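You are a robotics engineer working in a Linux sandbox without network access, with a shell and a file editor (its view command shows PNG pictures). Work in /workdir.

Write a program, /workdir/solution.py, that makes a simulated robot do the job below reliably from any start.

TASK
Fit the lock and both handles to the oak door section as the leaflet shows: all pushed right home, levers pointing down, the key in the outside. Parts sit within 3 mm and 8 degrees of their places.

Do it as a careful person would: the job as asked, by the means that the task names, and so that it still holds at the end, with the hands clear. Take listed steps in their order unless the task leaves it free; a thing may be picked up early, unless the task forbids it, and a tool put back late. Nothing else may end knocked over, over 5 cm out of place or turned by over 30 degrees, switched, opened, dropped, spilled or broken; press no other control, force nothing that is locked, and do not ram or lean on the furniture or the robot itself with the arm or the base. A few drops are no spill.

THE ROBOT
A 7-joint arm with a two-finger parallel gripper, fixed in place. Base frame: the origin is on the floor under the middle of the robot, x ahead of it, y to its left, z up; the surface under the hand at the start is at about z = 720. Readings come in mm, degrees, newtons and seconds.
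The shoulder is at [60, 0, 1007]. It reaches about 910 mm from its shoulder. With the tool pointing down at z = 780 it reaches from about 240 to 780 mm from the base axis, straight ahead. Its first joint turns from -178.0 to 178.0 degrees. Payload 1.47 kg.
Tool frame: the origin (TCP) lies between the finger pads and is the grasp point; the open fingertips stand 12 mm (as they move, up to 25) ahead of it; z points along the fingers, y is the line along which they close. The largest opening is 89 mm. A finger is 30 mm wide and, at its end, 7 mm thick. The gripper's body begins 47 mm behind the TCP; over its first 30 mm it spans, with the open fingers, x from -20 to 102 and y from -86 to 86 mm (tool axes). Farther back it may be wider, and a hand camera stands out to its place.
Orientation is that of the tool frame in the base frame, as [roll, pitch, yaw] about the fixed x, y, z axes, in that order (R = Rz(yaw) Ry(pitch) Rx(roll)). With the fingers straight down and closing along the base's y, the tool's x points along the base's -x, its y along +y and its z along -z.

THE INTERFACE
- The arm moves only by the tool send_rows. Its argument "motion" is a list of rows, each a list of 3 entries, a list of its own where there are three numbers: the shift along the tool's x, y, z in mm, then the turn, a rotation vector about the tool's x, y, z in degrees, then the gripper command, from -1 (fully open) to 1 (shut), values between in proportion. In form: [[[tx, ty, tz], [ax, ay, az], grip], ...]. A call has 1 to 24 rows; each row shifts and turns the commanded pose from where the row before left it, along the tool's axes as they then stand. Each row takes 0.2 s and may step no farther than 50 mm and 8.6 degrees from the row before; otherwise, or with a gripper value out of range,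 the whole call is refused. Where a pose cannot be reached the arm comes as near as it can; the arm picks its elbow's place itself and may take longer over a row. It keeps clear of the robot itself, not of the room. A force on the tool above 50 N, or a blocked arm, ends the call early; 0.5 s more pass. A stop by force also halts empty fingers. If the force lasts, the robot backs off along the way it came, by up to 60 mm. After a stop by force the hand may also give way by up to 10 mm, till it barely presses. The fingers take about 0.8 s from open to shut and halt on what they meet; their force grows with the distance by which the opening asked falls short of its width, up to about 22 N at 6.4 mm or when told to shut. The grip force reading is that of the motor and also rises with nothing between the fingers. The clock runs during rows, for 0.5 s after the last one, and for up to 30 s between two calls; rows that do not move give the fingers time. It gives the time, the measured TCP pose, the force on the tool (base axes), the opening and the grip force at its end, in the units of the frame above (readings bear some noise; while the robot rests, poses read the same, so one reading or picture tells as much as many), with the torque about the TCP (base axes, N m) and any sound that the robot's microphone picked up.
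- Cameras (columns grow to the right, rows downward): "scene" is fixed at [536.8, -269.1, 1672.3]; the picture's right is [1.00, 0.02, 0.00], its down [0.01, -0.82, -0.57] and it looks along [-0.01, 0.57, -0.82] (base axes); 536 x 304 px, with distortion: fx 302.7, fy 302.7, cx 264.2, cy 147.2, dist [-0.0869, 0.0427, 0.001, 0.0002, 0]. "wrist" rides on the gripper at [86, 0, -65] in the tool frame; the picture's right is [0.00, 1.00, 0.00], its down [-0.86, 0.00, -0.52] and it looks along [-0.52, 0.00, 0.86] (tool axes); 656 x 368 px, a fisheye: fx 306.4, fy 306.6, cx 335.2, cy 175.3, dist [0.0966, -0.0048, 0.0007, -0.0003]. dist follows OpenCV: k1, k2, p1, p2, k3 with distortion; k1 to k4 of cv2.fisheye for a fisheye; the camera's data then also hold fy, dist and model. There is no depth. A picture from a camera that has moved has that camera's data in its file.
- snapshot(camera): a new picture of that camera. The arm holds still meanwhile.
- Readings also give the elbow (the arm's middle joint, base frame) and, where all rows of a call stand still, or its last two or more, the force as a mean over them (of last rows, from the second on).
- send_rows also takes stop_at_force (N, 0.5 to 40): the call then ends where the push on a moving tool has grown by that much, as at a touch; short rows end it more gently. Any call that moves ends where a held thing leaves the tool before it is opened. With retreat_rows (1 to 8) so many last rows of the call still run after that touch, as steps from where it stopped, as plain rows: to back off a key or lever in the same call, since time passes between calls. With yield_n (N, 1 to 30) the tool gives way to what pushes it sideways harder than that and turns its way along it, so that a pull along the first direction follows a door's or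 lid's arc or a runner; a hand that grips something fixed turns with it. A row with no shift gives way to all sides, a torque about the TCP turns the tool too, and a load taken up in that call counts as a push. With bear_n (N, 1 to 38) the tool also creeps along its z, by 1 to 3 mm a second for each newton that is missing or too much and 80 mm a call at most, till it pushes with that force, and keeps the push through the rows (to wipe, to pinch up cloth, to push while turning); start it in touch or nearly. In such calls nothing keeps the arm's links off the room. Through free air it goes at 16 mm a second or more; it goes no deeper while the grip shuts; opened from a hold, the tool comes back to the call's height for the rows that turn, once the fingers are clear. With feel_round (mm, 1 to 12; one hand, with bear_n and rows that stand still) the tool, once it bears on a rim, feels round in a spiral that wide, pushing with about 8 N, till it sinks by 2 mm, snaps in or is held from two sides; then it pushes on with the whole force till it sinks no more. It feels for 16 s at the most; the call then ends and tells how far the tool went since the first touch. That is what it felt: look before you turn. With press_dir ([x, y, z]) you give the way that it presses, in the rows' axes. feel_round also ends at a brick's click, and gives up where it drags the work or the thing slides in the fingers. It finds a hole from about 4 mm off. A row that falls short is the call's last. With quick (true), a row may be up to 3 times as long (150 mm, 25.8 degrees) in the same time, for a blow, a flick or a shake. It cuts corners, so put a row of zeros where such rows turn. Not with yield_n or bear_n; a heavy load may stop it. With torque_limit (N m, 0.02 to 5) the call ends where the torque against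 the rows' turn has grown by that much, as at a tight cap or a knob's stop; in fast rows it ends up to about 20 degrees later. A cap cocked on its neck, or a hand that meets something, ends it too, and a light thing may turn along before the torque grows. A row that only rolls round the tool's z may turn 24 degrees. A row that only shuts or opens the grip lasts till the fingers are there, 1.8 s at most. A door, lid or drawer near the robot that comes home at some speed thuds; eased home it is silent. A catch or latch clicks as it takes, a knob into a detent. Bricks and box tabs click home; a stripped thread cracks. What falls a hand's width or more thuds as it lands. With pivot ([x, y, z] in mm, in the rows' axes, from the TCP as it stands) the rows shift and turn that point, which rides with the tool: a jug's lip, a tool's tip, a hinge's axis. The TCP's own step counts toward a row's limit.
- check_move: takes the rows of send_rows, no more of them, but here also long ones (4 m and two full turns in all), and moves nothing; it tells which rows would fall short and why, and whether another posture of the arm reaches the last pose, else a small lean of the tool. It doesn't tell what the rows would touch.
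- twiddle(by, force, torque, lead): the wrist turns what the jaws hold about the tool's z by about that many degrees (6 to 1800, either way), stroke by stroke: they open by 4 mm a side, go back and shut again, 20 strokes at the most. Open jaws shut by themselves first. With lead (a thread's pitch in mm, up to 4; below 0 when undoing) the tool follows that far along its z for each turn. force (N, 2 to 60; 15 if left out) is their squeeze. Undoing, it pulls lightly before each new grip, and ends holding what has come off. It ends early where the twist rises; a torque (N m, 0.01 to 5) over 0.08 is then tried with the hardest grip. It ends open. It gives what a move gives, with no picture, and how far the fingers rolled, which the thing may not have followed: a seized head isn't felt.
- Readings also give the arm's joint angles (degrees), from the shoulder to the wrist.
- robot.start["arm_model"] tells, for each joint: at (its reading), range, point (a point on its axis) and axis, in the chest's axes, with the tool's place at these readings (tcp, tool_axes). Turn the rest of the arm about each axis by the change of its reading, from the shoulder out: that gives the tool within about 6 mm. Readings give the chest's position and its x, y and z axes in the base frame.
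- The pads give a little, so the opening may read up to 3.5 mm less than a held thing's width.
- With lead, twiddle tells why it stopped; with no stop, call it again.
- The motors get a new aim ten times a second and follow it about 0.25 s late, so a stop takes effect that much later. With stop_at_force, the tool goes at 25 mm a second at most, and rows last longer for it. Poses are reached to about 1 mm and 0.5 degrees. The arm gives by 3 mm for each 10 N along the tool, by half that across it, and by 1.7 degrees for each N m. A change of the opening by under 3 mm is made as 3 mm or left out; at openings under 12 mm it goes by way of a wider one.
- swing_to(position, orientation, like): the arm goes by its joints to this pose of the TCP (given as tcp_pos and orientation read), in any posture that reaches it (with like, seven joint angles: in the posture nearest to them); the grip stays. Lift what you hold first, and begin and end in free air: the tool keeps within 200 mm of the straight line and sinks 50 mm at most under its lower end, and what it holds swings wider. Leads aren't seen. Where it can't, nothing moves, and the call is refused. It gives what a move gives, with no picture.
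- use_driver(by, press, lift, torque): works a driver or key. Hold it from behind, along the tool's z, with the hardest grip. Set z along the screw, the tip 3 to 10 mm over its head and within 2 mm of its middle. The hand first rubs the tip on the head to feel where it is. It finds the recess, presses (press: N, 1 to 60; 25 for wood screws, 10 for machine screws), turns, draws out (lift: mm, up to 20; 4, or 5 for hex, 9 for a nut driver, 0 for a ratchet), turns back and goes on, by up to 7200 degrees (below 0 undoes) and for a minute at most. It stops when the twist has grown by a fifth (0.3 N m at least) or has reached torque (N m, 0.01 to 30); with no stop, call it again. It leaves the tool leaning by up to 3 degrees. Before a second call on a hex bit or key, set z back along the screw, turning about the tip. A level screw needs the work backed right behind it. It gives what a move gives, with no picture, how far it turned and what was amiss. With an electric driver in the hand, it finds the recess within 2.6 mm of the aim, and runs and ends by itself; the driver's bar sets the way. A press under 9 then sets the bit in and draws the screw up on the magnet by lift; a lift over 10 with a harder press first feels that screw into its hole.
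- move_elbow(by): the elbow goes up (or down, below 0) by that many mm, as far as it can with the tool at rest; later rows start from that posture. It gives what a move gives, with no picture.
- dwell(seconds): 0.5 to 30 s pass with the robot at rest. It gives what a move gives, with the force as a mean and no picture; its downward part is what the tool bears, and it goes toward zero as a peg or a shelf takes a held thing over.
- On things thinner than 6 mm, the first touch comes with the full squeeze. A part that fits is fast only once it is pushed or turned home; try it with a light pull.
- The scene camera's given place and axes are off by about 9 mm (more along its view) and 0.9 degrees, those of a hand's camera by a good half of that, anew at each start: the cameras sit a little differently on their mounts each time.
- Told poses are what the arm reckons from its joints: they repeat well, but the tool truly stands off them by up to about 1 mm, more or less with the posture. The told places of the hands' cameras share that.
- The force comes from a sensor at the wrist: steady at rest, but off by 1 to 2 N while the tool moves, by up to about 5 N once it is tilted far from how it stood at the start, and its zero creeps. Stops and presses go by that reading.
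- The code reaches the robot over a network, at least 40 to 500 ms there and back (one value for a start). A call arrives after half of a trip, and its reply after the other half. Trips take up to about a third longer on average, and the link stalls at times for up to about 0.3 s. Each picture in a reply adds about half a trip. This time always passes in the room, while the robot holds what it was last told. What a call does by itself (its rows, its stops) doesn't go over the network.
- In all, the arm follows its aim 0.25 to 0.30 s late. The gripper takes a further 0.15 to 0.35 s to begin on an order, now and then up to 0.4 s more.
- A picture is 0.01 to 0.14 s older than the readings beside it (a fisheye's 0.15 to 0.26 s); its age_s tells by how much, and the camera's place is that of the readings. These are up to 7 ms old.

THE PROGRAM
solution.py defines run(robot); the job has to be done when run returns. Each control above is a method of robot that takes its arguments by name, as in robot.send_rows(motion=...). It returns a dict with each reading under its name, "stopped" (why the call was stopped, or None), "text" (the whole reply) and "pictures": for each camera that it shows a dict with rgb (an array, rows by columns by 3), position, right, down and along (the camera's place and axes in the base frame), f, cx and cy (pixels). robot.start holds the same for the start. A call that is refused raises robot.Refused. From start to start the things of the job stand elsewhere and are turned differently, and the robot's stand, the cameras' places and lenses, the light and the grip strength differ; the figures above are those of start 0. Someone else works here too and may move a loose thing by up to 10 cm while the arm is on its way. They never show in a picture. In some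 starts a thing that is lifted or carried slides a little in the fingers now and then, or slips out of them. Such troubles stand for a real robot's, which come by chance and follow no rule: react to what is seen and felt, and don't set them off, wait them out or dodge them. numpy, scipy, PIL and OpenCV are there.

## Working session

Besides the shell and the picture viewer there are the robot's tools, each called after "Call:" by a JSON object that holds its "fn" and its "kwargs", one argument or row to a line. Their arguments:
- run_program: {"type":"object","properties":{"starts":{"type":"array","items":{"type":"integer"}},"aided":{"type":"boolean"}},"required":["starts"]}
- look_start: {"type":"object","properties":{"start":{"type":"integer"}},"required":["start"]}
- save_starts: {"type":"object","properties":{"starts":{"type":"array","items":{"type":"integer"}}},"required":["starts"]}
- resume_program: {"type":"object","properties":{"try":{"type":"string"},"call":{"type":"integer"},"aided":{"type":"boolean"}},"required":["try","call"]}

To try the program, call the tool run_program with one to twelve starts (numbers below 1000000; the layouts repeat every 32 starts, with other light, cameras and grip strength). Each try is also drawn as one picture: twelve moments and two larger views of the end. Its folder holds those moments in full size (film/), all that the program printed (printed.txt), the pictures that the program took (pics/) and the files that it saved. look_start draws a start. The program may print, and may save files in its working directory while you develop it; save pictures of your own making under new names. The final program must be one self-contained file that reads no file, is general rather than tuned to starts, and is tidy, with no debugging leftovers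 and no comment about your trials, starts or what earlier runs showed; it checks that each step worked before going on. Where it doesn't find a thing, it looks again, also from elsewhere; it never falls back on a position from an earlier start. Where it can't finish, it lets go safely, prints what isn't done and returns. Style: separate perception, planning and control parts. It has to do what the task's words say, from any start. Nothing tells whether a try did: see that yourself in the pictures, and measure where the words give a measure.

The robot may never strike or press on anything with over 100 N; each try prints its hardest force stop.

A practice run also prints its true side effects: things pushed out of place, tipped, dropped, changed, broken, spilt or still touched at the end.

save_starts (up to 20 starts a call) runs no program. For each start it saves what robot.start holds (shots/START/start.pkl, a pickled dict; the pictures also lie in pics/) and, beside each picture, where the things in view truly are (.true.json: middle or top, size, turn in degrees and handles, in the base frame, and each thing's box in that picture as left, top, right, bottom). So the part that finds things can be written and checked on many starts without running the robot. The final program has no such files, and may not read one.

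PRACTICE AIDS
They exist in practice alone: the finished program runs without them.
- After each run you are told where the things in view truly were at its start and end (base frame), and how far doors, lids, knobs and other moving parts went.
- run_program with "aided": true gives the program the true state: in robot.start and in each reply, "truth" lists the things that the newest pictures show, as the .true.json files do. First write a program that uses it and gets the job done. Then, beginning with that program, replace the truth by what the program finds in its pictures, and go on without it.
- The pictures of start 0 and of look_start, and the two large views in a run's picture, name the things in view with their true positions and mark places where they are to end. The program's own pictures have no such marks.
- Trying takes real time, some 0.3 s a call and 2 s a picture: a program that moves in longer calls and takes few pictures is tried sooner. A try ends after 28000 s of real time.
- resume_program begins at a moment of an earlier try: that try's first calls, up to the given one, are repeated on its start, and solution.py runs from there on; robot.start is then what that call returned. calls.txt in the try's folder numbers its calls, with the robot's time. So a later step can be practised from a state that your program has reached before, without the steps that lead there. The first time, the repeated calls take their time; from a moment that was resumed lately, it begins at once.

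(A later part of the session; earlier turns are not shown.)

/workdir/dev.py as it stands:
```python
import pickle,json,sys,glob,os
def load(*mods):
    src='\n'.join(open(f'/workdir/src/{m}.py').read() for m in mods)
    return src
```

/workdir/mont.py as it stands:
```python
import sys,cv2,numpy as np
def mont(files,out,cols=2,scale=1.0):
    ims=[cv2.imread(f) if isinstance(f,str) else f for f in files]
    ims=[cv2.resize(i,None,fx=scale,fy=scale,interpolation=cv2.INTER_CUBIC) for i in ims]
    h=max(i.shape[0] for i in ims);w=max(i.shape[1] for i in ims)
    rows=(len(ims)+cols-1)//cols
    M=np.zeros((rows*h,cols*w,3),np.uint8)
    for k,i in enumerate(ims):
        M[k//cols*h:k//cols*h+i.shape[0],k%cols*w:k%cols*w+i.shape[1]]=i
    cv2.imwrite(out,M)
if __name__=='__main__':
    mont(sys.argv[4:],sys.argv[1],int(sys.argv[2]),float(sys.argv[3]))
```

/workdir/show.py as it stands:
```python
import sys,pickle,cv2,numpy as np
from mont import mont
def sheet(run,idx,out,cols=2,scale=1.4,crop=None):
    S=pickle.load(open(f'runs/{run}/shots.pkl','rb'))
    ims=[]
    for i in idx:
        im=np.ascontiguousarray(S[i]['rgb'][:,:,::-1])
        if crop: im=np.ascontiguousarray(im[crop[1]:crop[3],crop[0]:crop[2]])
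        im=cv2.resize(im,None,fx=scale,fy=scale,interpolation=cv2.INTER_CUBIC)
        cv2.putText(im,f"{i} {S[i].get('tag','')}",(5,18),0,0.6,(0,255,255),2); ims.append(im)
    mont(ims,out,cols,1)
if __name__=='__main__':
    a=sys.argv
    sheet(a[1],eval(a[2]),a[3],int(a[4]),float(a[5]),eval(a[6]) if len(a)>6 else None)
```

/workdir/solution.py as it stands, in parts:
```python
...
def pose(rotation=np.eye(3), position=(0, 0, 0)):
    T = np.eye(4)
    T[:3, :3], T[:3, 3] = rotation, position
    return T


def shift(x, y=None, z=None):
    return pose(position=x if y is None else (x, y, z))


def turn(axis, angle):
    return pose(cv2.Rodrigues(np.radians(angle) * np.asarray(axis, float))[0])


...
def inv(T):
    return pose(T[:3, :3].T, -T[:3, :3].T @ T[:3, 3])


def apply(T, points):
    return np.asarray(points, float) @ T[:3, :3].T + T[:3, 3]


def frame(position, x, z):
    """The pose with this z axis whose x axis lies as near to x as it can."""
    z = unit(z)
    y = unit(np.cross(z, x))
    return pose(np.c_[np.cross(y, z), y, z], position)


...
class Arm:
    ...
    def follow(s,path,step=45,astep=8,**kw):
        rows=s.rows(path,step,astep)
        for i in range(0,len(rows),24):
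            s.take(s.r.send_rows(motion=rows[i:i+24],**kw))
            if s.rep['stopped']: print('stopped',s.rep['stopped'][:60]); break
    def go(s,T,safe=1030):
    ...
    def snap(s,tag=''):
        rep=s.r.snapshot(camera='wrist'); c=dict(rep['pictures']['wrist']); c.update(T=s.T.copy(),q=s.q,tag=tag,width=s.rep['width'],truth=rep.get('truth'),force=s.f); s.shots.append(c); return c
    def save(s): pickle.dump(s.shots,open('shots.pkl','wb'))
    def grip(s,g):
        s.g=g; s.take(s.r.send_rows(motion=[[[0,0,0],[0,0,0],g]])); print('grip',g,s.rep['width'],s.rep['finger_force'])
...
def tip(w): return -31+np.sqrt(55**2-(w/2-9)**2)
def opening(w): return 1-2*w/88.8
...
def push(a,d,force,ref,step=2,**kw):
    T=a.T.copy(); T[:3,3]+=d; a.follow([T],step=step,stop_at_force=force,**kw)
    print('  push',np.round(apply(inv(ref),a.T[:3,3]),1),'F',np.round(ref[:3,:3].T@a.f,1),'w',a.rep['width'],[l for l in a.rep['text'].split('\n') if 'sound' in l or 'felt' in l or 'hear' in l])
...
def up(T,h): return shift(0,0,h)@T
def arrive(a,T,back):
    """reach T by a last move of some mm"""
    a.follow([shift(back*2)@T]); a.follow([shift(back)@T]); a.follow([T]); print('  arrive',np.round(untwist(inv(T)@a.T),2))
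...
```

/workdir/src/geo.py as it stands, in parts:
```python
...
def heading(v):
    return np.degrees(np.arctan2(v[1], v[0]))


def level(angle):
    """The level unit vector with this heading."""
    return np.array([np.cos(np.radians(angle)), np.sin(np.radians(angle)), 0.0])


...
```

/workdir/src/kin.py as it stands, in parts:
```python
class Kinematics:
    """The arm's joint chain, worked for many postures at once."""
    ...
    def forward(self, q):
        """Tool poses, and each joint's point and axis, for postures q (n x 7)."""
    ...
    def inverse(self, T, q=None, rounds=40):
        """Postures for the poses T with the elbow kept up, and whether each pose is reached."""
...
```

View /workdir/start0/pics/000_scene.png

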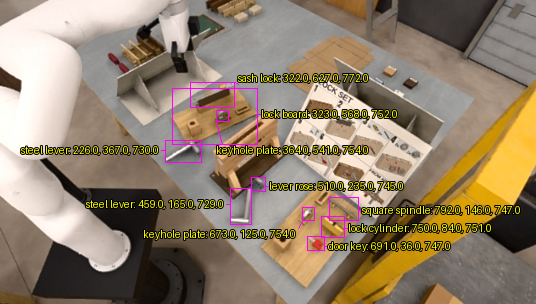

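```bash
cd /workdir; cat src/x3.py src/x4.py src/x5.py; cat rect.py; python3 -c "
import pickle,numpy as np
d=pickle.load(open('cal1.pkl','rb'))
print(type(d),len(d))
for x in (d if isinstance(d,(list,tuple)) else d.items()): print(x)
" | head -120; cat shots/0/*.true.json | head -60; ls shots/0 shots/0/pics
```

```text
def run(robot):
    a=Arm(robot)
    D=pose(position=(477.4,328.6,910.1))@turn(Z,45)
    L=pose(position=(322.7,626.6,802.6))@turn(Z,31.9)
    C=pose(position=(693.3,80.2,728.6))@turn(Z,48.2)
    a.go(frame((450,300,1050),level(0),-Z))
    for k in range(8):
        a.take(robot.send_rows(motion=[[[0.3,0,0],[0,0,0],-1]])); print(a.T[:3,3])
    for k in range(8):
        a.take(robot.send_rows(motion=[[[0,0,0.3],[0,0,0],-1]])); print(a.T[:3,3])
    # lock
    g=frame((0,0,tip(22)-9),X,-Z)
    a.grip(opening(45)); a.go(up(L@g,50)); settle(a,L@g); a.grip(1); a.snap('lockgrasp')
    a.follow([up(a.T,60)]); print(a.f); a.snap('lock'); 
    a.go(up(D@g,90),safe=1040); settle(a,up(D@g,78)); a.snap('lockover')
    push(a,-Z*80,12,D); a.snap('lockin'); a.grip(opening(40)); a.follow([up(a.T,40)]); a.snap('lockrel')
    a.grip(1); a.follow([D@frame((0,0,tip(0)+15),X,-Z)]); push(a,-Z*20,5,D); push(a,-Z*20,15,D);push(a,-Z*20,15,D); a.follow([up(a.T,70)]); a.snap('lockhome')
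    # cylinder
    Cy=C@shift(48.1,-40,22.8); g=frame((-8.25,-33-15+11,tip(33)-6),-Y,-Z)
    a.grip(opening(55)); a.go(up(Cy@g,50)); settle(a,Cy@g); a.grip(1); a.snap('cylgrasp'); a.follow([up(a.T,60)]); print(a.f)
    H=D@shift(-30,0,-50)
    a.go(H@shift(0,-70,0)@g); settle(a,H@shift(0,-59,0)@g); a.snap('cylbefore')
    for k in range(6): push(a,D[:3,1]*10,10,H@shift(g[:3,3]))
    a.snap('cylin'); a.grip(opening(50)); a.follow([shift(-D[:3,1]*25)@a.T]); a.snap('cylrel')
    a.go(view(apply(D,[0,-22,-55]),-45,60,150)); a.snap('out')
    a.go(view(apply(D,[0,0,-30]),-45,5,200)); a.snap('top')
    a.save()
def run(robot):
    a=Arm(robot); a.g=opening(50)
    D=pose(position=(477.4,328.6,910.1))@turn(Z,45); v=D[:3,1]
    L=pose(position=(323.6,567.8,728.6))@turn(Z,31.9)
    C=pose(position=(693.3,80.2,728.6))@turn(Z,48.2)
    Sp=C@shift(115,-30,18.4)@turn(Y,-14); g=frame((0,-55-15+20,tip(8)-6),-Y,-Z)
    a.grip(opening(26)); a.go(up(Sp@g,50)); arrive(a,Sp@g,Z*5); a.grip(1); a.snap('spgrasp'); a.follow([up(a.T,60)]); print(a.f)
    H=D@shift(36,0,-50)
    a.go(H@shift(0,-95,0)@g); arrive(a,H@shift(0,-80,0)@g,-v*4); a.snap('spbefore')
    push(a,v*15,8,H@shift(g[:3,3]))
    for k in range(7): push(a,v*(10 if k<6 else 5),12,H@shift(g[:3,3]))
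    a.snap('spin'); a.grip(opening(30)); a.follow([shift(-v*25)@a.T]); a.snap('sprel')
    # outside plate
    Pl=C@shift(20,45,25.4); g=frame((0,-5-15+10,tip(50)-8),-Y,-Z)
    a.grip(opening(66)); a.go(up(Pl@g,50)); arrive(a,Pl@g,Z*5); a.grip(1); a.snap('plgrasp'); a.follow([up(a.T,60)]); print(a.f)
    g=frame((0,-5-15+10,tip(50)-8),-Y,-Z)
    H=D@shift(-38,-27,-50)
    a.go(H@shift(0,-30,0)@g); arrive(a,H@shift(0,-15,0)@g,-v*4); a.snap('plbefore')
    for k in range(4): push(a,v*5,12,H@shift(g[:3,3]))
    a.snap('plin'); a.grip(opening(60)); a.follow([shift(-v*25)@a.T]); a.snap('plrel')
    # key
    K=C@shift(-35,-26.7,18.6); g=frame((0,-15-4,tip(25)-6),-Y,-Z)
    a.grip(opening(42)); a.go(up(K@g,50)); arrive(a,K@g,Z*5); a.grip(1); a.snap('kgrasp'); a.follow([up(a.T,60)]); print(a.f)
    H=D@shift(-32,-33,-50)
    a.go(H@shift(0,-45,0)@g); arrive(a,H@shift(0,-30,0)@g,-v*4); a.snap('kbefore')
    for k in range(7): push(a,v*5,12,H@shift(g[:3,3]))
    a.snap('kin'); a.grip(opening(45)); a.follow([shift(-v*35)@a.T]); a.snap('krel')
    a.save()
def run(robot):
    a=Arm(robot); a.g=1
    D=pose(position=(477.4,328.6,910.1))@turn(Z,45); v=D[:3,1]
    def rep(c):
        o=[]
        for t in c['truth']:
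            p=apply(inv(D),t['centre'])
            if abs(p[2]+50)<25 and t['name']!='sash lock': o.append(f"{t['name'][:8]} {np.round(p,1)} t{t['tilt']}")
        print(np.round(apply(inv(D),a.T[:3,3]),1),np.round(D[:3,:3].T@a.f,1),o)
    T0=a.T.copy()
    for dz in DZ:
        a.follow([shift(-v*3+Z*3)@T0]); a.follow([shift(v*1+Z*dz)@T0]); T1=a.T.copy(); rep(a.snap('k'))
        for k in range(5):
            a.take(robot.send_rows(motion=[[[-0.7,0,0],[0,0,0],1]]*3)); rep(a.snap('k'))
        a.follow([T1],step=2); rep(a.snap('back'))
    a.save()
DZ=[0.6]
from dev import *
exec(load('geo','shape','cam'))
from mont import mont
def sproj(c,P):
    R=np.c_[c['right'],c['down'],c['along']]; L=(P-c['position'])@R
    n=L[...,:2]/L[...,2:]; r2=(n**2).sum(-1,keepdims=True); k1,k2,p1,p2,k3=c['dist']
    x,y=n[...,:1],n[...,1:]
    n=n*(1+k1*r2+k2*r2**2)+np.concatenate([2*p1*x*y+p2*(r2+2*x*x),p1*(r2+2*y*y)+2*p2*x*y],-1)
    return n*[c['f'],c['fy']]+[c['cx'],c['cy']]
def rectify(proj,rgb,T,a,b,res=3,grid=20,gamma=1.0):
    A,B=np.meshgrid(np.arange(a[0],a[1],1/res),np.arange(b[0],b[1],1/res))
    uv=proj(apply(T,np.stack([A,B,0*A],-1))).astype(np.float32)
    im=cv2.remap(np.ascontiguousarray(rgb[:,:,::-1]),uv[...,0],uv[...,1],cv2.INTER_CUBIC)
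    im=(255*(im/255)**gamma).astype(np.uint8)
    ov=im.copy()
    for v in range(int(np.ceil(a[0]/grid))*grid,int(a[1]),grid):
        x=int((v-a[0])*res); cv2.line(ov,(x,0),(x,im.shape[0]),(0,255,0),1); cv2.putText(im,str(v),(x+1,11),0,0.38,(0,0,255),1)
    for v in range(int(np.ceil(b[0]/grid))*grid,int(b[1]),grid):
        y=int((v-b[0])*res); cv2.line(ov,(0,y),(im.shape[1],y),(0,255,0),1); cv2.putText(im,str(v),(1,y-1),0,0.38,(0,0,255),1)
    return cv2.addWeighted(im,0.75,ov,0.25,0)
<class 'tuple'> 4
{'f_tip': 0, 'f_x': 15, 'f_t': 7, 'f_in': 0, 'f_bx': 10.5, 'f_bt': 13, 'f_bz': 11, 'L': np.float64(119.67545765626268), 'W': np.float64(22.121850730781052), 'H': np.float64(115.2098104954446), 'rx': np.float64(95.48547513729727), 'ry': np.float64(11.201104108405287), 'mx': 70.5, 'my': 7.5, 'rd': 3, 'sx': np.float64(35.96675699461312), 'sz': np.float64(-49.863979589221415), 'sr': np.float64(8.693026349177293), 'px': np.float64(18.97739136082163), 'pr': np.float64(3.244216643213948), 'cx': np.float64(-30.007455940359737), 'cr': np.float64(9.190191039989065), 'ce': np.float64(-55.34416785381382), 'ch': np.float64(5.7516170189070905), 'l0': np.float64(-65.2933235110144), 'l1': np.float64(5.258784038663478), 'l2': np.float64(-106.50511623065796), 'l3': np.float64(-88.0271492982601), 'g0': np.float64(89.69370025574051), 'g1': np.float64(112.16963304578174), 'gt': np.float64(-89.89864341745056), 'gy': np.float64(31.93646376783888), 'gb': np.float64(60.47900378381106), 'bz': np.float64(-179.51123029414154), 'bx': np.float64(134.95837384862688), 'by': np.float64(64.80045309077917), 'k_x': np.float64(94.70313270431927), 'k_y': np.float64(11.006969294824499), 'k_t': np.float64(1.214771533925497), 'k_cx': np.float64(69.8313825951437), 'k_cy': np.float64(6.400786866959295), 'k_h':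 np.float64(73.99722494310093), 'k_l0': np.float64(32.04399034450069), 'k_l1': np.float64(56.18889749640924), 'k_ly': np.float64(6.287849962269631), 'k_lz': np.float64(12.891439937644273), 'k_lb': np.float64(2.4866259133097675), 'k_d0': np.float64(-37.94502869661188), 'k_d1': np.float64(-4.2689860765613785), 'k_dy': np.float64(4.89816548850507), 'k_s': np.float64(83.17540000984896), 'k_sr': np.float64(2.18385508564004), 'c_r': np.float64(8.265220460784652), 'c_e': np.float64(-24.60068677977203), 'c_h': np.float64(4.867385207208541), 'c_l': np.float64(32.79694568897712), 'c_b': np.float64(4.663143652854404), 'c_k0': np.float64(-6.245975443677334), 'c_k1': np.float64(2.321796775044819), 'c_kh': np.float64(1.1024261428143352), 'y_w': np.float64(12.43739219458059), 'y_l': np.float64(26.913545534802044), 'y_h': np.float64(3.920700319994957), 'y_c': np.float64(5.478597337852485), 'y_b': np.float64(25.43961067719946), 'y_b0': np.float64(-4.34018066207724), 'y_b1': np.float64(4.521449001487983), 'y_hy': np.float64(-19.683555541596622), 'y_hr': np.float64(2.099718120515362), 'p_r': np.float64(24.700683917250576), 'p_t': np.float64(4.788897606881598), 'p_c': np.float64(7.605178729590008), 'p_cr': np.float64(9.473049973182844), 'p_e': np.float64(-16.98864361070875), 'p_h': np.float64(5.99163807809254), 'r_r': np.float64(24.67565481000706), 'r_t': np.float64(9.773053083777077), 'r_p': np.float64(19.45589703173695), 'r_pr': np.float64(2.7554272835366675), 'r_pl': np.float64(12.28570052971681), 'r_h': np.float64(7.067237762465721), 'v_r': np.float64(9.277763416369972), 'v_l': np.float64(58.53413145709642), 'v_y': np.float64(-46.65342402031975), 'v_gr': np.float64(8.933444777703636), 'v_g': np.float64(114.50396777101332), 'b_x': np.float64(154.7618124258222), 'b_y': np.float64(89.92075575534467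), 'b_t': np.float64(6.8601035043775305), 'h_x': np.float64(-104.86008829185343), 'h_y': np.float64(44.81152754438105), 'h_s': np.float64(19.846821403570868), 'h_z': np.float64(56.94203165284405), 'h_r': np.float64(9.426080384484028), 's_x': np.float64(110.04308044961493), 's_p': np.float64(20.01171737647416), 's_ox': np.float64(30.137979933532833), 's_oy': np.float64(13.248413059121582), 's_ix': np.float64(21.88495945833812), 's_iy': np.float64(5.214221008785833), 's_z': np.float64(12.389355919399812), 't_x': np.float64(30.152325872930067), 't_y': np.float64(50.488466160649665), 't_ox': np.float64(79.79362936122266), 't_oy': np.float64(16.51009297083262), 't_ix': np.float64(70.8988926608443), 't_iy': np.float64(8.166360093611594), 't_z': np.float64(28.17000177873914)}
[('bl', array([[ 8.48656994e-01, -5.28938813e-01,  2.24467220e-03,
         3.23592417e+02],
       [ 5.28940968e-01,  8.48658494e-01, -4.61001913e-04,
         5.67782754e+02],
       [-1.66111833e-03,  1.57853158e-03,  9.99997374e-01,
         7.27892445e+02],
       [ 0.00000000e+00,  0.00000000e+00,  0.00000000e+00,
         1.00000000e+00]])), ('bc', array([[ 6.65283771e-01, -7.46589891e-01, -1.01885864e-03,
         6.93257899e+02],
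       [ 7.46590577e-01,  6.65283362e-01,  7.47871189e-04,
         8.02426427e+01],
       [ 1.19476632e-04, -1.25821683e-03,  9.99999201e-01,
         7.28164679e+02],
       [ 0.00000000e+00,  0.00000000e+00,  0.00000000e+00,
         1.00000000e+00]])), ('lock', array([[ 8.48643448e-01, -5.28763254e-01,  1.46191824e-02,
         3.22829235e+02],
       [ 5.28964487e-01,  8.48366715e-01, -2.16907316e-02,
         6.26243588e+02],
       [-9.33165944e-04,  2.61407255e-02,  9.99657837e-01,
         8.02184930e+02],
       [ 0.00000000e+00,  0.00000000e+00,  0.00000000e+00,
         1.00000000e+00]])), ('cyl', array([[ 6.66927107e-01, -7.44923459e-01,  1.72416263e-02,
         7.55148816e+02],
       [ 7.44641132e-01,  6.67149397e-01,  2.05248005e-02,
         8.95429316e+01],
       [-2.67921460e-02, -8.49721706e-04,  9.99640665e-01,
         7.51488078e+02],
       [ 0.00000000e+00,  0.00000000e+00,  0.00000000e+00,
         1.00000000e+00]])), ('key', array([[ 6.67225646e-01, -7.44841690e-01,  4.56008697e-03,
         6.89905803e+02],
       [ 7.44843824e-01,  6.67237046e-01,  1.54996722e-03,
         3.63203533e+01],
       [-4.19713916e-03,  2.36237474e-03,  9.99988402e-01,
         7.47160306e+02],
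       [ 0.00000000e+00,  0.00000000e+00,  0.00000000e+00,
         1.00000000e+00]])), ('p1', array([[ 6.59913645e-01, -7.51341015e-01, -8.12599000e-04,
         6.73181502e+02],
       [ 7.51309002e-01,  6.59894808e-01, -8.58054403e-03,
         1.24840067e+02],
       [ 6.98314452e-03,  5.05190515e-03,  9.99962856e-01,
         7.53484083e+02],
       [ 0.00000000e+00,  0.00000000e+00,  0.00000000e+00,
         1.00000000e+00]])), ('p2', array([[ 8.40104495e-01, -5.42153622e-01, -1.71431565e-02,
         3.64001961e+02],
       [ 5.41832165e-01,  8.40244440e-01, -2.01788190e-02,
         5.40485688e+02],
       [ 2.53444617e-02,  7.66360291e-03,  9.99649402e-01,
         7.53611050e+02],
       [ 0.00000000e+00,  0.00000000e+00,  0.00000000e+00,
         1.00000000e+00]])), ('sp', array([[ 5.73283747e-01, -7.48927701e-01, -3.32344768e-01,
         7.93509938e+02],
       [ 6.40195797e-01,  6.62574569e-01, -3.88772791e-01,
         1.46955198e+02],
       [ 5.11365904e-01,  1.01113985e-02,  8.59303597e-01,
         7.47252456e+02],
       [ 0.00000000e+00,  0.00000000e+00,  0.00000000e+00,
         1.00000000e+00]])), ('v1', array([[-4.56227045e-02, -9.96129598e-01, -7.51291726e-02,
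         4.25768193e+02],
       [-3.03161645e-03,  7.53451992e-02, -9.97152902e-01,
         1.14722874e+02],
       [ 9.98954142e-01, -4.52650494e-02, -6.45733464e-03,
         7.26064058e+02],
       [ 0.00000000e+00,  0.00000000e+00,  0.00000000e+00,
         1.00000000e+00]])), ('v2', array([[ 3.95084243e-02,  6.03571233e-01,  7.96329612e-01,
         2.85961720e+02],
       [-1.81076132e-01, -7.79432008e-01,  5.99747596e-01,
         3.75624731e+02],
       [ 9.82675185e-01, -1.67891369e-01,  7.84982139e-02,
         7.28888007e+02],
       [ 0.00000000e+00,  0.00000000e+00,  0.00000000e+00,
         1.00000000e+00]])), ('r1', array([[-8.68459109e-01, -4.51519332e-01, -2.04717045e-01,
         5.11040527e+02],
       [ 4.39216497e-01, -8.92260774e-01,  1.04688017e-01,
         2.37576909e+02],
       [-2.29929652e-01,  1.00215830e-03,  9.73206736e-01,
         7.43705575e+02],
       [ 0.00000000e+00,  0.00000000e+00,  0.00000000e+00,
         1.00000000e+00]])), ('r2', array([[ 3.08749543e-01,  9.51116493e-01, -7.15102181e-03,
         3.86884684e+02],
       [-9.51131857e-01,  3.08774078e-01,  2.59987228e-03,
         3.66546563e+02],
       [ 4.68083157e-03,  5.99885527e-03,  9.99971051e-01,
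         7.44970908e+02],
       [ 0.00000000e+00,  0.00000000e+00,  0.00000000e+00,
         1.00000000e+00]]))]
[[ 7.07406951e-01 -7.06806478e-01 -9.37740084e-05  4.77386823e+02]
 [ 7.06806390e-01  7.07406782e-01  6.09695419e-04  3.28617759e+02]
 [-3.64600302e-04 -4.97582845e-04  9.99999810e-01  9.10239500e+02]
 [ 0.00000000e+00  0.00000000e+00  0.00000000e+00  1.00000000e+00]]
[[-7.46238970e-03 -8.51889372e-01 -5.23668607e-01  8.63422687e+01]
 [ 9.99954760e-01 -9.44618127e-03  1.11721292e-03  5.67710489e-01]
 [-5.89841040e-03 -5.23636579e-01  8.51921324e-01 -7.14238201e+01]
 [ 0.00000000e+00  0.00000000e+00  0.00000000e+00  1.00000000e+00]]
shots/0:
pics
start.pkl

shots/0/pics:
000_scene.json
000_scene.png
000_scene.true.json
000_wrist.json
000_wrist.png
000_wrist.true.jsoncat: 'shots/0/*.true.json': No such file or directory
```

```bash
cd /workdir; cat shots/0/pics/000_scene.true.json | python3 -c "
import json,sys
d=json.load(sys.stdin)
for t in (d if isinstance(d,list) else d['things']): print(t)
" | cut -c1-260
cat > src/x6.py <<'E'
def hold(c,x,z,w,u=0,d=6,lean=0):
    T=frame(c,x,z)@turn(Y,lean)
    return T@shift(-u,0,-(tip(w)-d))
def run(robot):
    a=Arm(robot); a.g=opening(50)
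    D=pose(position=(477.4,328.6,910.1))@turn(Z,45); v=D[:3,1]
    L=pose(position=(323.6,567.8,728.6))@turn(Z,31.9)
    C=pose(position=(693.3,80.2,728.6))@turn(Z,48.2)
    def rep(tag):
        c=a.snap(tag); o=[]
        for t in c['truth']:
            p=apply(inv(D),t['centre'])
            if abs(p[2]+70)<50 and abs(p[1])<150 and t['name'] not in('sash lock','lock cylinder'): o.append(f"{t['name'][:8]} {np.round(p,1)} y{t.get('yaw')} t{t['tilt']}")
        print(tag,o)
    Sp=C@shift(115,-30,18.4)@turn(Z,180); g=hold((0,-47,0),-Y,-Z,8,u=-5,d=7,lean=-12)
    a.grip(opening(26)); a.go(up(Sp@g,50)); arrive(a,Sp@g,Z*5); a.grip(1); a.snap('spgrasp'); a.follow([up(a.T,60)]); print(a.f)
    H=D@shift(36,0,-50)
    a.go(H@shift(0,-95,0)@g); arrive(a,H@shift(0,-80,0)@g,-v*4); rep('spbefore')
    push(a,v*15,8,H@shift(g[:3,3]))
    for k in range(7): push(a,v*(10 if k<6 else 5),12,H@shift(g[:3,3]))
    rep('spin'); a.grip(opening(30)); a.follow([shift(-v*25)@a.T]); rep('sprel')
    R=pose(position=(386.9,366.5,745))@turn(Z,-72.0)
    g=hold((0,-5,0),-Y,-Z,50,u=-10,d=8)
    a.grip(opening(66)); a.go(up(R@g,50)); a.snap('rover'); a.save()
E
cat src/{geo,kin,xarm,x6}.py > solution.py
```

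```text
{'name': 'sash lock', 'centre': [322.0, 627.0, 772.0], 'size': [22.0, 190.0, 86.0], 'yaw': -58.0, 'tilt': 0, 'foot_top_z': [729.0, 815.0], 'box': [190, 82, 234, 107]}
{'name': 'square spindle', 'centre': [792.0, 146.0, 747.0], 'size': [110.0, 8.0, 8.0], 'yaw': -42.0, 'tilt': 0, 'foot_top_z': [743.0, 751.0], 'box': [329, 197, 358, 220]}
{'name': 'lock cylinder', 'centre': [750.0, 84.0, 751.0], 'size': [66.0, 33.0, 16.0], 'yaw': -42.0, 'tilt': 1, 'foot_top_z': [743.0, 760.0], 'box': [321, 216, 344, 237]}
{'name': 'lever rose', 'centre': [389.0, 368.0, 745.0], 'size': [23.0, 50.0, 50.0], 'yaw': -162.0, 'tilt': 0, 'foot_top_z': [720.0, 770.0]}
{'name': 'keyhole plate', 'centre': [364.0, 541.0, 754.0], 'size': [10.0, 50.0, 50.0], 'yaw': -58.0, 'tilt': 0, 'foot_top_z': [729.0, 779.0], 'box': [216, 110, 228, 121]}
{'name': 'steel lever', 'centre': [226.0, 367.0, 730.0], 'size': [58.0, 19.0, 124.0], 'yaw': 128.0, 'tilt': 86, 'foot_top_z': [712.0, 749.0], 'box': [165, 140, 201, 162]}
{'name': 'lever rose', 'centre': [510.0, 235.0, 745.0], 'size': [23.0, 50.0, 50.0], 'yaw': 64.0, 'tilt': 25, 'foot_top_z': [712.0, 778.0], 'box': [251, 177, 265, 191]}
{'name': 'keyhole plate', 'centre': [673.0, 125.0, 754.0], 'size': [10.0, 50.0, 50.0], 'yaw': -42.0, 'tilt': 0, 'foot_top_z': [729.0, 779.0], 'box': [302, 207, 314, 220]}
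{'name': 'steel lever', 'centre': [459.0, 165.0, 729.0], 'size': [58.0, 19.0, 124.0], 'yaw': -4.0, 'tilt': 90, 'foot_top_z': [720.0, 739.0], 'box': [230, 188, 251, 224]}
{'name': 'door key', 'centre': [691.0, 36.0, 747.0], 'size': [52.0, 25.0, 8.0], 'yaw': -42.0, 'tilt': 0, 'foot_top_z': [743.0, 751.0], 'box': [307, 236, 324, 250]}
{'name': 'lock board', 'centre': [323.0, 568.0, 752.0], 'size': [180.0, 310.0, 65.0], 'yaw': -58.0, 'tilt': 0, 'foot_top_z': [720.0, 785.0], 'box': [172, 88, 257, 144]}
```

Call:
{"fn": "resume_program", "kwargs": {
  "try": "runs/007_start0",
  "call": 76,
  "aided": true
}}

```text
start 0: the program ran to its end; ended at 172 s after 31 calls; force stops 0; side effects: none; picture: runs/010_start0/film.png
truly, at the start (base frame, mm): sash lock middle [322.0, 627.0, 772.0], turned -58.0 degrees; square spindle middle [792.0, 146.0, 747.0], turned -42.0 degrees; lock cylinder middle [750.0, 84.0, 751.0], turned -42.0 degrees; lever rose middle [389.0, 368.0, 745.0], turned -162.0 degrees; keyhole plate middle [364.0, 541.0, 754.0], turned -58.0 degrees; steel lever middle [226.0, 367.0, 730.0], turned 128.0 degrees; lever rose middle [510.0, 235.0, 745.0], turned 64.0 degrees; keyhole plate middle [673.0, 125.0, 754.0], turned -42.0 degrees; steel lever middle [459.0, 165.0, 729.0], turned -4.0 degrees; door key middle [691.0, 36.0, 747.0], turned -42.0 degrees; lock board middle [323.0, 568.0, 752.0], turned -58.0 degrees
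truly, at the end (base frame, mm): sash lock middle [477.0, 329.0, 879.0], turned -45.0 degrees; square spindle middle [534.0, 322.0, 784.0], turned 133.0 degrees; lock cylinder middle [451.0, 301.0, 860.0], turned -45.0 degrees; lever rose middle [389.0, 368.0, 745.0], turned -162.0 degrees; keyhole plate middle [364.0, 540.0, 754.0], turned -58.0 degrees; steel lever middle [226.0, 366.0, 730.0], turned 128.0 degrees; lever rose middle [510.0, 235.0, 745.0], turned 64.0 degrees; keyhole plate middle [676.0, 127.0, 754.0], turned -42.0 degrees; steel lever middle [459.0, 165.0, 729.0], turned -4.0 degrees; door key middle [693.0, 38.0, 747.0], turned -42.0 degrees; lock board middle [323.0, 568.0, 752.0], turned -58.0 degrees; cylinder board middle [696.0, 82.0, 752.0], turned -42.0 degrees; leaflet middle [823.0, 335.0, 853.0], turned -45.0 degrees
grip 0.4144144144144144 26.0 0.1
go [751. 183. 812.] [0.6 0.3] [  15.   56.    5.   61.  -17.   59. -112.] [  18.   56.   -0.   61.  -12.   58. -115.]
  arrive [-1.35  0.79 -6.09  0.02 -0.    0.1 ]
grip 1 8.0 21.6
[ 0.1 -0.1 -0.1]
go [609. 248. 875.] [0.9 0.4] [ 30.  35. -12.  84.  19.  68.  56.] [20. 34.  0. 84. 12. 67. 60.]
  arrive [-0.65  0.29 -0.51  0.18 -0.4   0.39]
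spbefore ['square s [ 36.1 -79.3 -56.1] y135.0 t0']
  push [  0.1 -65.5  -0.2] F [-0.9 -0.6  0.5] w 8.0 []
  push [ -1.3 -61.1   1.3] F [-0.5 -7.4  0.2] w 8.0 []
  push [ -2.1 -60.2   2.3] F [ -0.5 -16.5   0. ] w 8.0 []
  push [ -1.8 -48.6   2.3] F [ -0.6 -14.9   0.3] w 8.0 []
  push [ -1.6 -39.8   2.4] F [ -1.  -16.8   0.1] w 8.0 []
  push [ -1.2 -26.5   2. ] F [ -0.8 -14.4   0. ] w 8.0 []
  push [ -1.4 -19.7   2.4] F [ -0.3 -17.    0.2] w 8.0 []
  push [ -1.4 -12.6   2.6] F [ -0.4 -14.9  -0.4] w 8.0 []
spin ['square s [ 35.4 -61.7 -55.1] y134.0 t1']
grip 0.32432432432432434 30.5 0.1
sprel []
grip -0.4864864864864866 66.0 0.0
go [373. 362. 809.] [1.3 0.5] [  36.   16.   14.  126.   -5.   39. -145.] [  49.   15.    0.  126.   -0.   38. -149.]
```

```bash
cd /workdir; python3 show.py 010_start0 "[0,1,2,4]" v/a.png 2 1.3; python3 - <<'E'
import pickle
S=pickle.load(open('runs/005_start0/shots.pkl','rb'))
print([(i,s['tag']) for i,s in enumerate(S)])
E
```

```text
[(0, 'top'), (1, 'top'), (2, 'out'), (3, 'out'), (4, 'outS'), (5, 'outC'), (6, 'out'), (7, 'key'), (8, 'key'), (9, 'cyl'), (10, 'cyl'), (11, 'cyl'), (12, 'plate'), (13, 'board'), (14, 'lever'), (15, 'lever'), (16, 'rose'), (17, 'end'), (18, 'top'), (19, 'in'), (20, 'in'), (21, 'rose'), (22, 'lever'), (23, 'lever'), (24, 'lock'), (25, 'lock'), (26, 'board'), (27, 'board')]
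```

View /workdir/v/a.png

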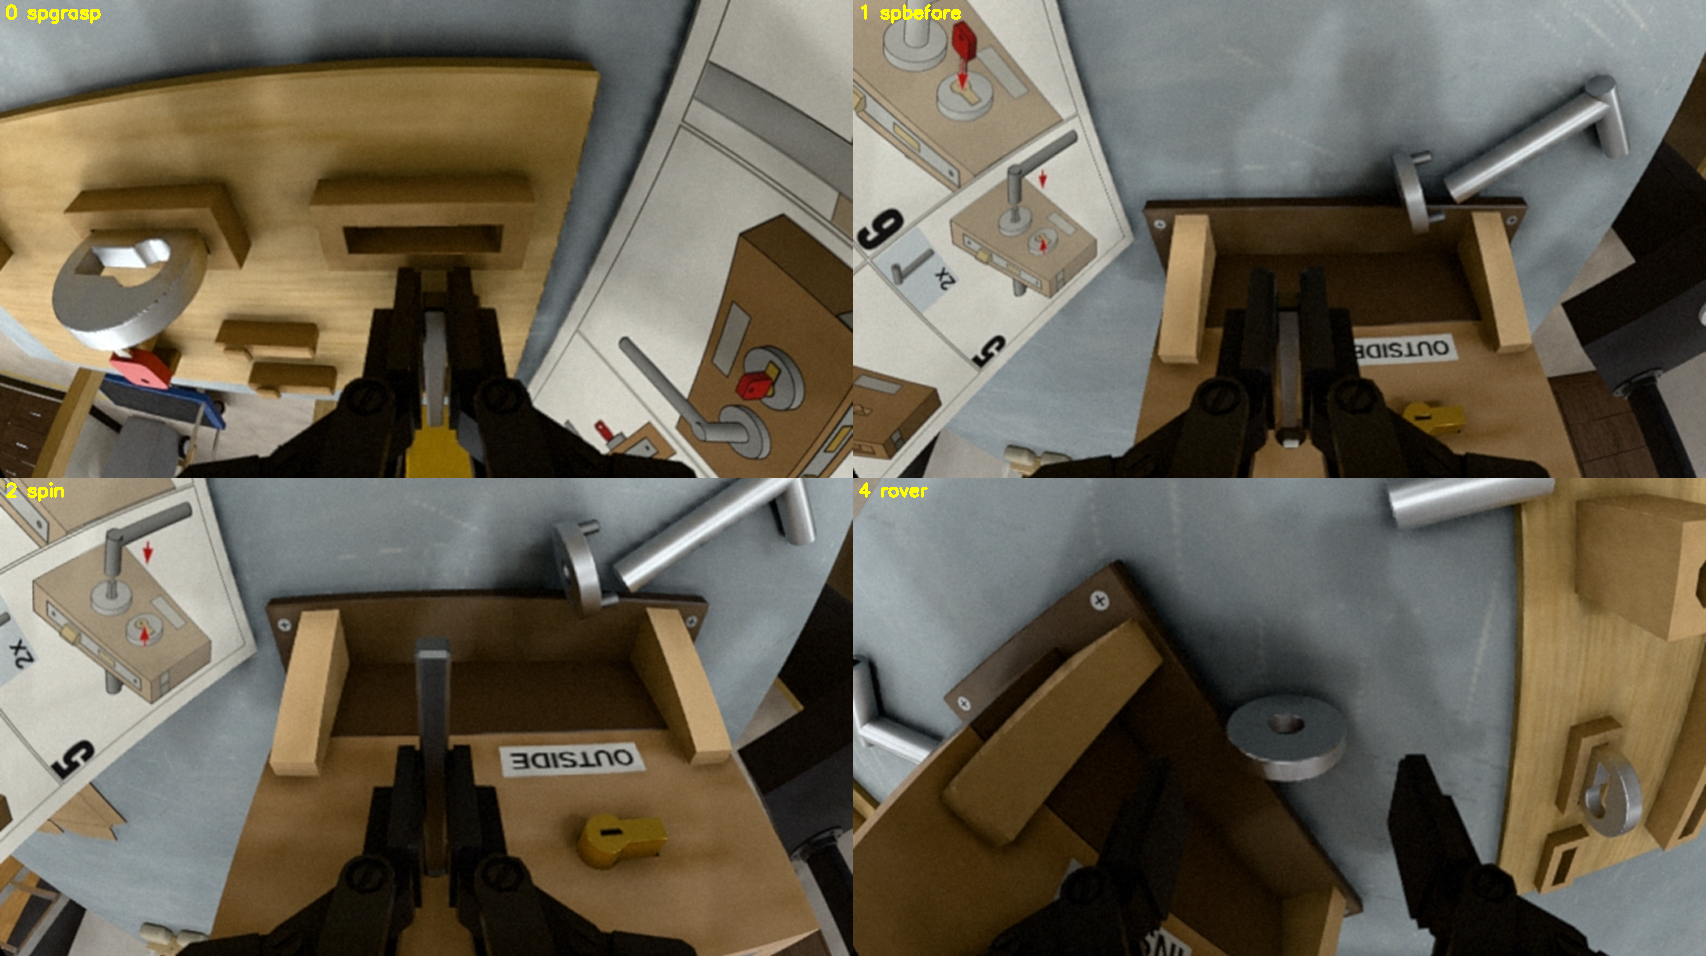

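```bash
cd /workdir; python3 show.py 005_start0 "[8,9,10,11]" v/a.png 2 1.4
```

```text
(no output)
```

View /workdir/v/a.png

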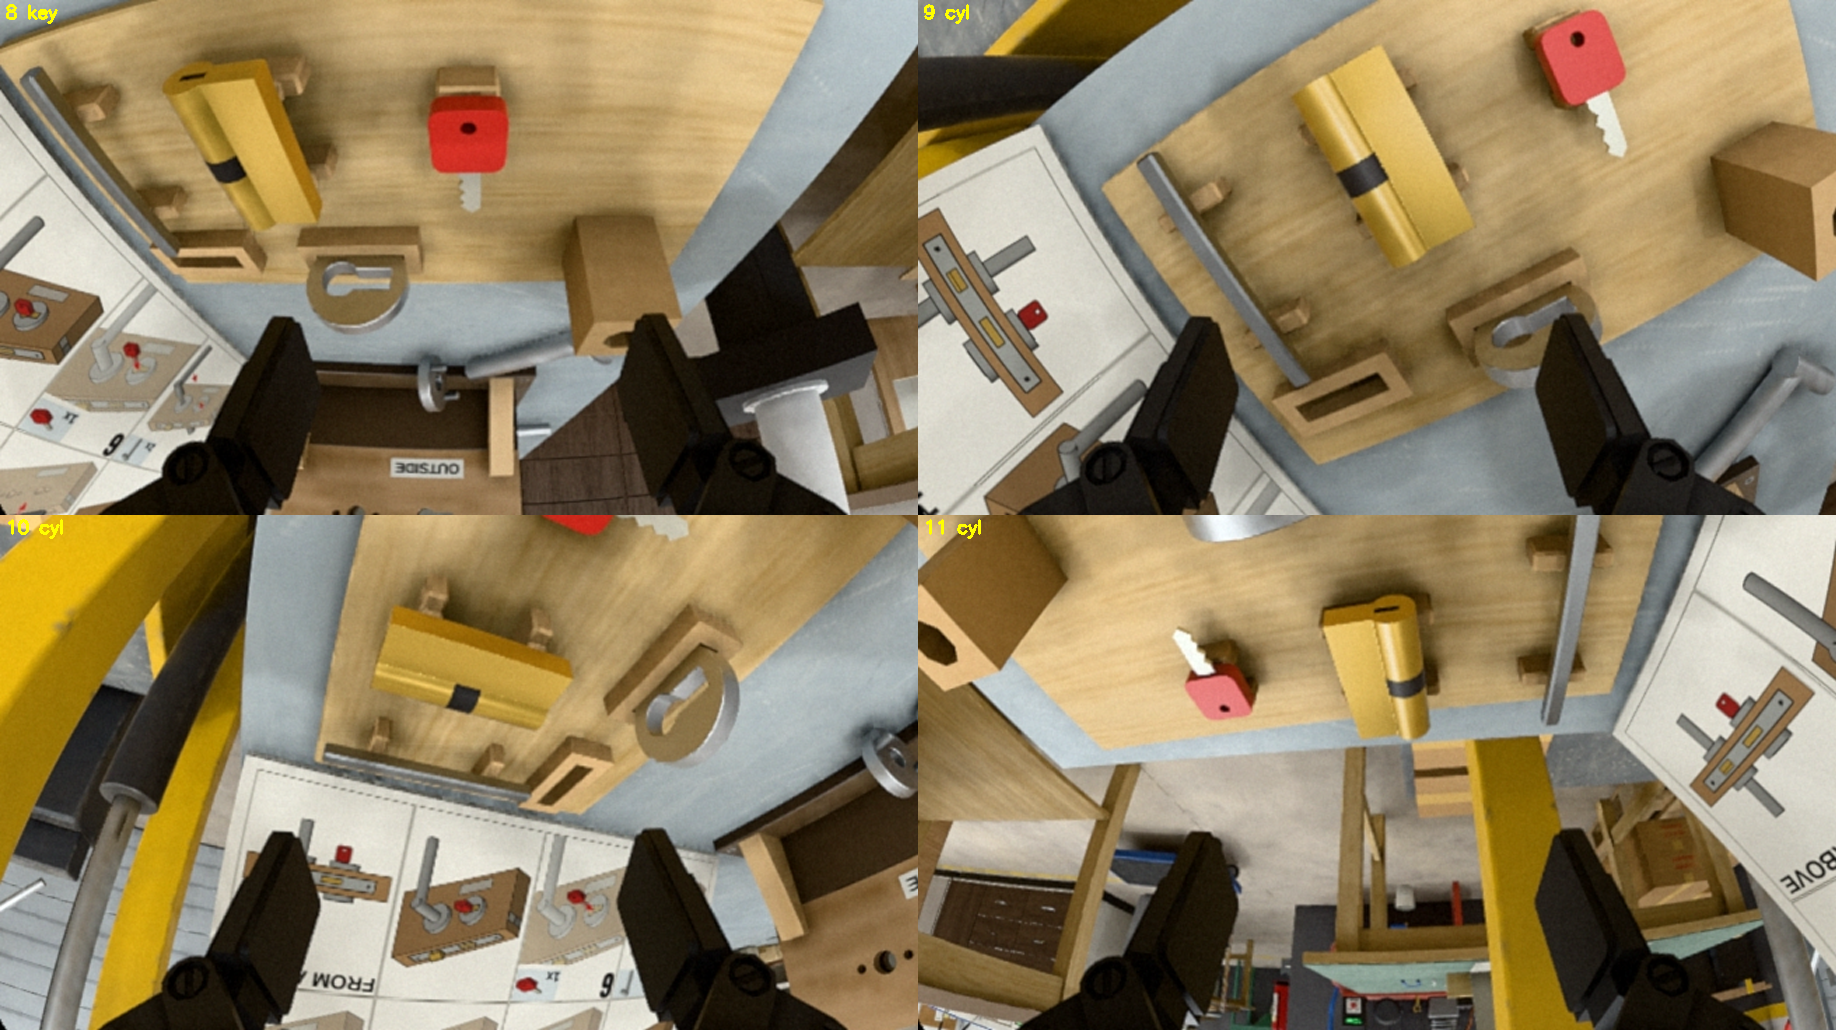

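```bash
cd /workdir; cat >> src/xarm.py <<'E'
def hold(c,x,z,w,u=0,d=6,lean=0):
    T=frame(c,x,z)@turn(Y,lean)
    return T@shift(-u,0,-(tip(w)-d))
D=pose(position=(477.4,328.6,910.1))@turn(Z,45); v=D[:3,1]
L=pose(position=(323.6,567.8,728.6))@turn(Z,31.9)
C=pose(position=(693.3,80.2,728.6))@turn(Z,48.2)
def rep(a,tag):
    c=a.snap(tag); o=[]
    for t in c['truth']:
        p=apply(inv(D),t['centre'])
        if abs(p[2]+70)<50 and abs(p[1])<150 and t['name'] not in('sash lock','lock cylinder'): o.append(f"{t['name'][:8]} {np.round(p,1)} y{t.get('yaw')} t{t['tilt']}")
    print(tag,o)
E
cat > src/x6.py <<'E'
def run(robot):
    a=Arm(robot); a.g=opening(50)
    Sp=C@shift(115,-30,18.4)@turn(Z,180); g=hold((0,0,0),-Y,-Z,8,u=0,d=7,lean=-22)
    a.grip(opening(26)); a.go(up(Sp@g,50)); arrive(a,Sp@g,Z*5); a.grip(1); a.snap('spgrasp'); a.follow([up(a.T,60)]); print(a.f)
    H=D@shift(36,0,-50)
    a.go(H@shift(0,-95,0)@g); arrive(a,H@shift(0,-80,0)@g,-v*4); rep(a,'spbefore')
    push(a,v*15,5,H@shift(g[:3,3]))
    for k in range(5): push(a,v*5,5,H@shift(g[:3,3]))
    rep(a,'spin'); a.grip(opening(30)); a.follow([shift(-v*65)@a.T]); rep(a,'sprel')
    a.grip(1)
    g=hold((0,-55,0),-Y,-Z,0,u=-15,d=10)
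    a.follow([H@shift(0,-48,0)@g]);
    for k in range(6): push(a,v*8,5,H@shift(g[:3,3]))
    a.follow([shift(-v*25)@a.T]); rep(a,'sphome')
    R=pose(position=(386.9,366.5,745))@turn(Z,-72.0)
    g=hold((0,-5,0),-Y,-Z,50,u=-10,d=8)
    a.grip(opening(66)); a.go(up(R@g,50)); a.snap('rover'); a.save()
E
cat src/{geo,kin,xarm,x6}.py > solution.py
```

```text
(no output)
```

Call:
{"fn": "resume_program", "kwargs": {
  "try": "runs/007_start0",
  "call": 76,
  "aided": true
}}

```text
start 0: the program ran to its end; ended at 180 s after 40 calls; force stops 0; side effects: none; picture: runs/011_start0/film.png
truly, at the start (base frame, mm): sash lock middle [322.0, 627.0, 772.0], turned -58.0 degrees; square spindle middle [792.0, 146.0, 747.0], turned -42.0 degrees; lock cylinder middle [750.0, 84.0, 751.0], turned -42.0 degrees; lever rose middle [389.0, 368.0, 745.0], turned -162.0 degrees; keyhole plate middle [364.0, 541.0, 754.0], turned -58.0 degrees; steel lever middle [226.0, 367.0, 730.0], turned 128.0 degrees; lever rose middle [510.0, 235.0, 745.0], turned 64.0 degrees; keyhole plate middle [673.0, 125.0, 754.0], turned -42.0 degrees; steel lever middle [459.0, 165.0, 729.0], turned -4.0 degrees; door key middle [691.0, 36.0, 747.0], turned -42.0 degrees; lock board middle [323.0, 568.0, 752.0], turned -58.0 degrees
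truly, at the end (base frame, mm): sash lock middle [477.0, 328.0, 879.0], turned -45.0 degrees; square spindle middle [502.0, 355.0, 860.0], turned 136.0 degrees; lock cylinder middle [452.0, 300.0, 860.0], turned -45.0 degrees; lever rose middle [389.0, 368.0, 745.0], turned -162.0 degrees; keyhole plate middle [364.0, 540.0, 754.0], turned -58.0 degrees; steel lever middle [226.0, 366.0, 730.0], turned 128.0 degrees; lever rose middle [510.0, 235.0, 745.0], turned 64.0 degrees; keyhole plate middle [673.0, 125.0, 754.0], turned -42.0 degrees; steel lever middle [459.0, 165.0, 729.0], turned -4.0 degrees; door key middle [691.0, 36.0, 747.0], turned -42.0 degrees; lock board middle [323.0, 568.0, 752.0], turned -58.0 degrees; cylinder board middle [694.0, 81.0, 752.0], turned -42.0 degrees; leaflet middle [823.0, 335.0, 853.0], turned -45.0 degrees
grip 0.4144144144144144 26.0 0.1
go [788. 150. 813.] [0.5 0.3] [  14.   58.    4.   58.  -27.   54. -108.] [  16.   59.   -0.   58.  -23.   54. -110.]
  arrive [-0.54  0.17 -1.13 -0.16  0.2   0.09]
grip 1 8.0 21.7
[-0.3  0.  -0.6]
go [574. 282. 876.] [0.9 0.3] [27. 35. -8. 85. 26. 72. 55.] [21. 34.  0. 85. 21. 71. 58.]
  arrive [ 0.01 -0.27  0.27 -0.01  0.2  -0.28]
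spbefore ['square s [ 36.8 -80.  -51.1] y135.0 t0']
  push [ -0.1 -64.9  -0.2] F [-0.6  0.2 -0.6] w 8.0 []
  push [ -0.4 -59.9  -0.4] F [-0.7  0.1 -0.6] w 8.0 []
  push [ -0.3 -55.4   0.1] F [-0.6  0.1 -0.7] w 8.0 []
  push [ -0.1 -50.4   0.1] F [-0.6 -0.  -0.1] w 8.0 []
  push [  0.1 -45.9   0.1] F [-0.6 -0.1  0.3] w 8.0 []
  push [ -0.  -40.9   0.1] F [-0.6 -0.2  0.4] w 8.0 []
spin ['square s [ 36.1 -41.2 -50.1] y135.0 t0']
grip 0.32432432432432434 30.0 0.0
sprel ['square s [ 36.1 -41.2 -51.1] y135.0 t2']
grip 1 8.0 21.5
stopped stopped in row 3: the held thing left the tool; the commande
  push [  0.4 -39.8   0.6] F [-0.7 -0.8  0. ] w 0.0 []
  push [  0.7 -31.9   1.3] F [-0.5 -1.6  0.2] w 0.0 []
  push [  0.4 -24.8   1.3] F [-0.3 -2.7  0.4] w 0.0 []
  push [  0.6 -14.7   1. ] F [-0.6  0.1 -0.1] w 0.0 []
  push [ 1.1 -7.3  1. ] F [-0.4 -0.   0. ] w 0.0 []
  push [0.8 1.3 1.2] F [-0.4 -0.1  0. ] w 0.0 []
sphome ['square s [ 36.1   1.3 -50.1] y136.0 t0']
grip -0.4864864864864866 66.5 0.1
go [373. 362. 809.] [1.4 0.2] [  39.   16.   10.  126.   -4.   39. -146.] [  49.   15.    0.  126.   -0.   38. -149.]
```

```bash
cd /workdir; cat > t7.py <<'E'
from dev import *
exec(load('geo','kin','xarm'))
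st=pickle.load(open('shots/0/start.pkl','rb')); K=Kinematics(st)
print(K.low,K.high)
V=frame((426.4,114.6,729.5),np.cross(level(176),level(-94)),level(-94)); print(V.round(2))
for lean in (0,15,25):
    g=hold((0,-46.5,-36),Z,-X,18,d=6,lean=-lean)
    print(lean,K.inverse(V@g), (V@g)[:3,2].round(2))
    for yaw in range(0,360,30):
        P=pose(position=apply(C,(-105,45,114.5)))@turn(Z,yaw)@shift(0,46.5,0)
        q,ok=K.inverse(P@g)
        if ok[0]: print('   ',yaw,round(heading((P@g)[:3,2])),q.round(), K.forward(q)[1][0,3:,2].round())
E
python3 t7.py; cat runs/011_start0/calls.txt | tail -12
```

```text
[-175. -116. -175.   -3. -175.  -95. -175.] [175. 118. 175. 181. 175. 178. 175.]
[[ 0.000e+00 -1.000e+00 -7.000e-02  4.264e+02]
 [ 0.000e+00  7.000e-02 -1.000e+00  1.146e+02]
 [ 1.000e+00  0.000e+00  0.000e+00  7.295e+02]
 [ 0.000e+00  0.000e+00  0.000e+00  1.000e+00]]
0 (array([[1.95135933e+01, 1.87360347e+01, 7.92771928e-05, 1.35039779e+02,
        2.09621499e-03, 2.62238052e+01, 1.13509591e+02]]), array([ True])) [ 0.  0. -1.]
    90 -90 [[ 31.  66.  -0.  74. -65. 110. 144.]] [1080.  869.  869.  807.]
    120 -60 [[ 34.  47.  -0. 111. -87.  91. 159.]] [1168.  878.  878.  807.]
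    240 60 [[ -26.   44.    0.  118.   94.   89. -162.]] [1181.  879.  879.  807.]
    270 90 [[ -26.   60.    0.   84.   69.  104. -147.]] [1106.  871.  871.  807.]
15 (array([[1.65395568e+01, 1.79376187e+01, 1.12176368e-01, 1.37529164e+02,
        3.72197744e+01, 2.35462130e+01, 7.64536010e+01]]), array([ True])) [ 0.02  0.26 -0.97]
    90 -90 [[ 29.  54.  -0.  84. -58.  97. 144.]] [1136.  935.  935.  851.]
    120 -60 [[ 30.  36.  -0. 117. -83.  77. 152.]] [1211.  941.  941.  851.]
    150 -30 [[  23.   24.   -0.  139. -122.   65.  165.]] [1252.  947.  947.  851.]
    180 0 [[  7.  50.   0. 143.   6. -88.   1.]] [1154.  802.  802.  851.]
    210 30 [[ -13.   22.    0.  142.  133.   64. -168.]] [1257.  948.  948.  851.]
    240 60 [[ -22.   33.    0.  123.   91.   73. -155.]] [1223.  942.  942.  851.]
    270 90 [[ -23.   49.    0.   92.   63.   92. -145.]] [1158.  936.  936.  851.]
    300 120 [[ -19.   79.    0.   38.   49.  122. -136.]] [1013.  928.  928.  851.]
25 (array([[1.27214183e+01, 1.87983001e+01, 7.18254750e-02, 1.36663080e+02,
        5.67119550e+01, 2.89217929e+01, 5.52818662e+01]]), array([ True])) [ 0.03  0.42 -0.91]
    60 -120 [[ 22.  75.  -0.  38. -40. 120. 139.]] [1031.  971.  971.  878.]
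    90 -90 [[ 27.  47.  -0.  89. -54.  89. 142.]] [1168.  973.  973.  878.]
    120 -60 [[ 27.  30.  -0. 119. -79.  67. 147.]] [1233.  977.  977.  878.]
    150 -30 [[  19.   19.   -0.  138. -119.   51.  158.]] [1267.  983.  983.  878.]
    180 0 [[  7.  39.  -0. 148.   6. -72.   1.]] [1200.  850.  850.  878.]
    210 30 [[  -9.   17.    0.  140.  131.   49. -161.]] [1271.  984.  984.  878.]
    240 60 [[ -19.   27.    0.  125.   87.   63. -149.]] [1243.  978.  978.  878.]
    270 90 [[ -21.   43.    0.   97.   59.   83. -143.]] [1186.  974.  974.  878.]
    300 120 [[ -17.   65.    0.   55.   42.  110. -141.]] [1081.  972.  972.  878.]
105 158.9 s send_rows
106 160.7 s send_rows
107 162.2 s send_rows
108 163.7 s send_rows
109 165.4 s send_rows
110 167.0 s send_rows
111 168.1 s send_rows
112 168.2 s snapshot
113 170.1 s send_rows
114 175.7 s send_rows
115 179.8 s send_rows
116 180.2 s snapshot
```

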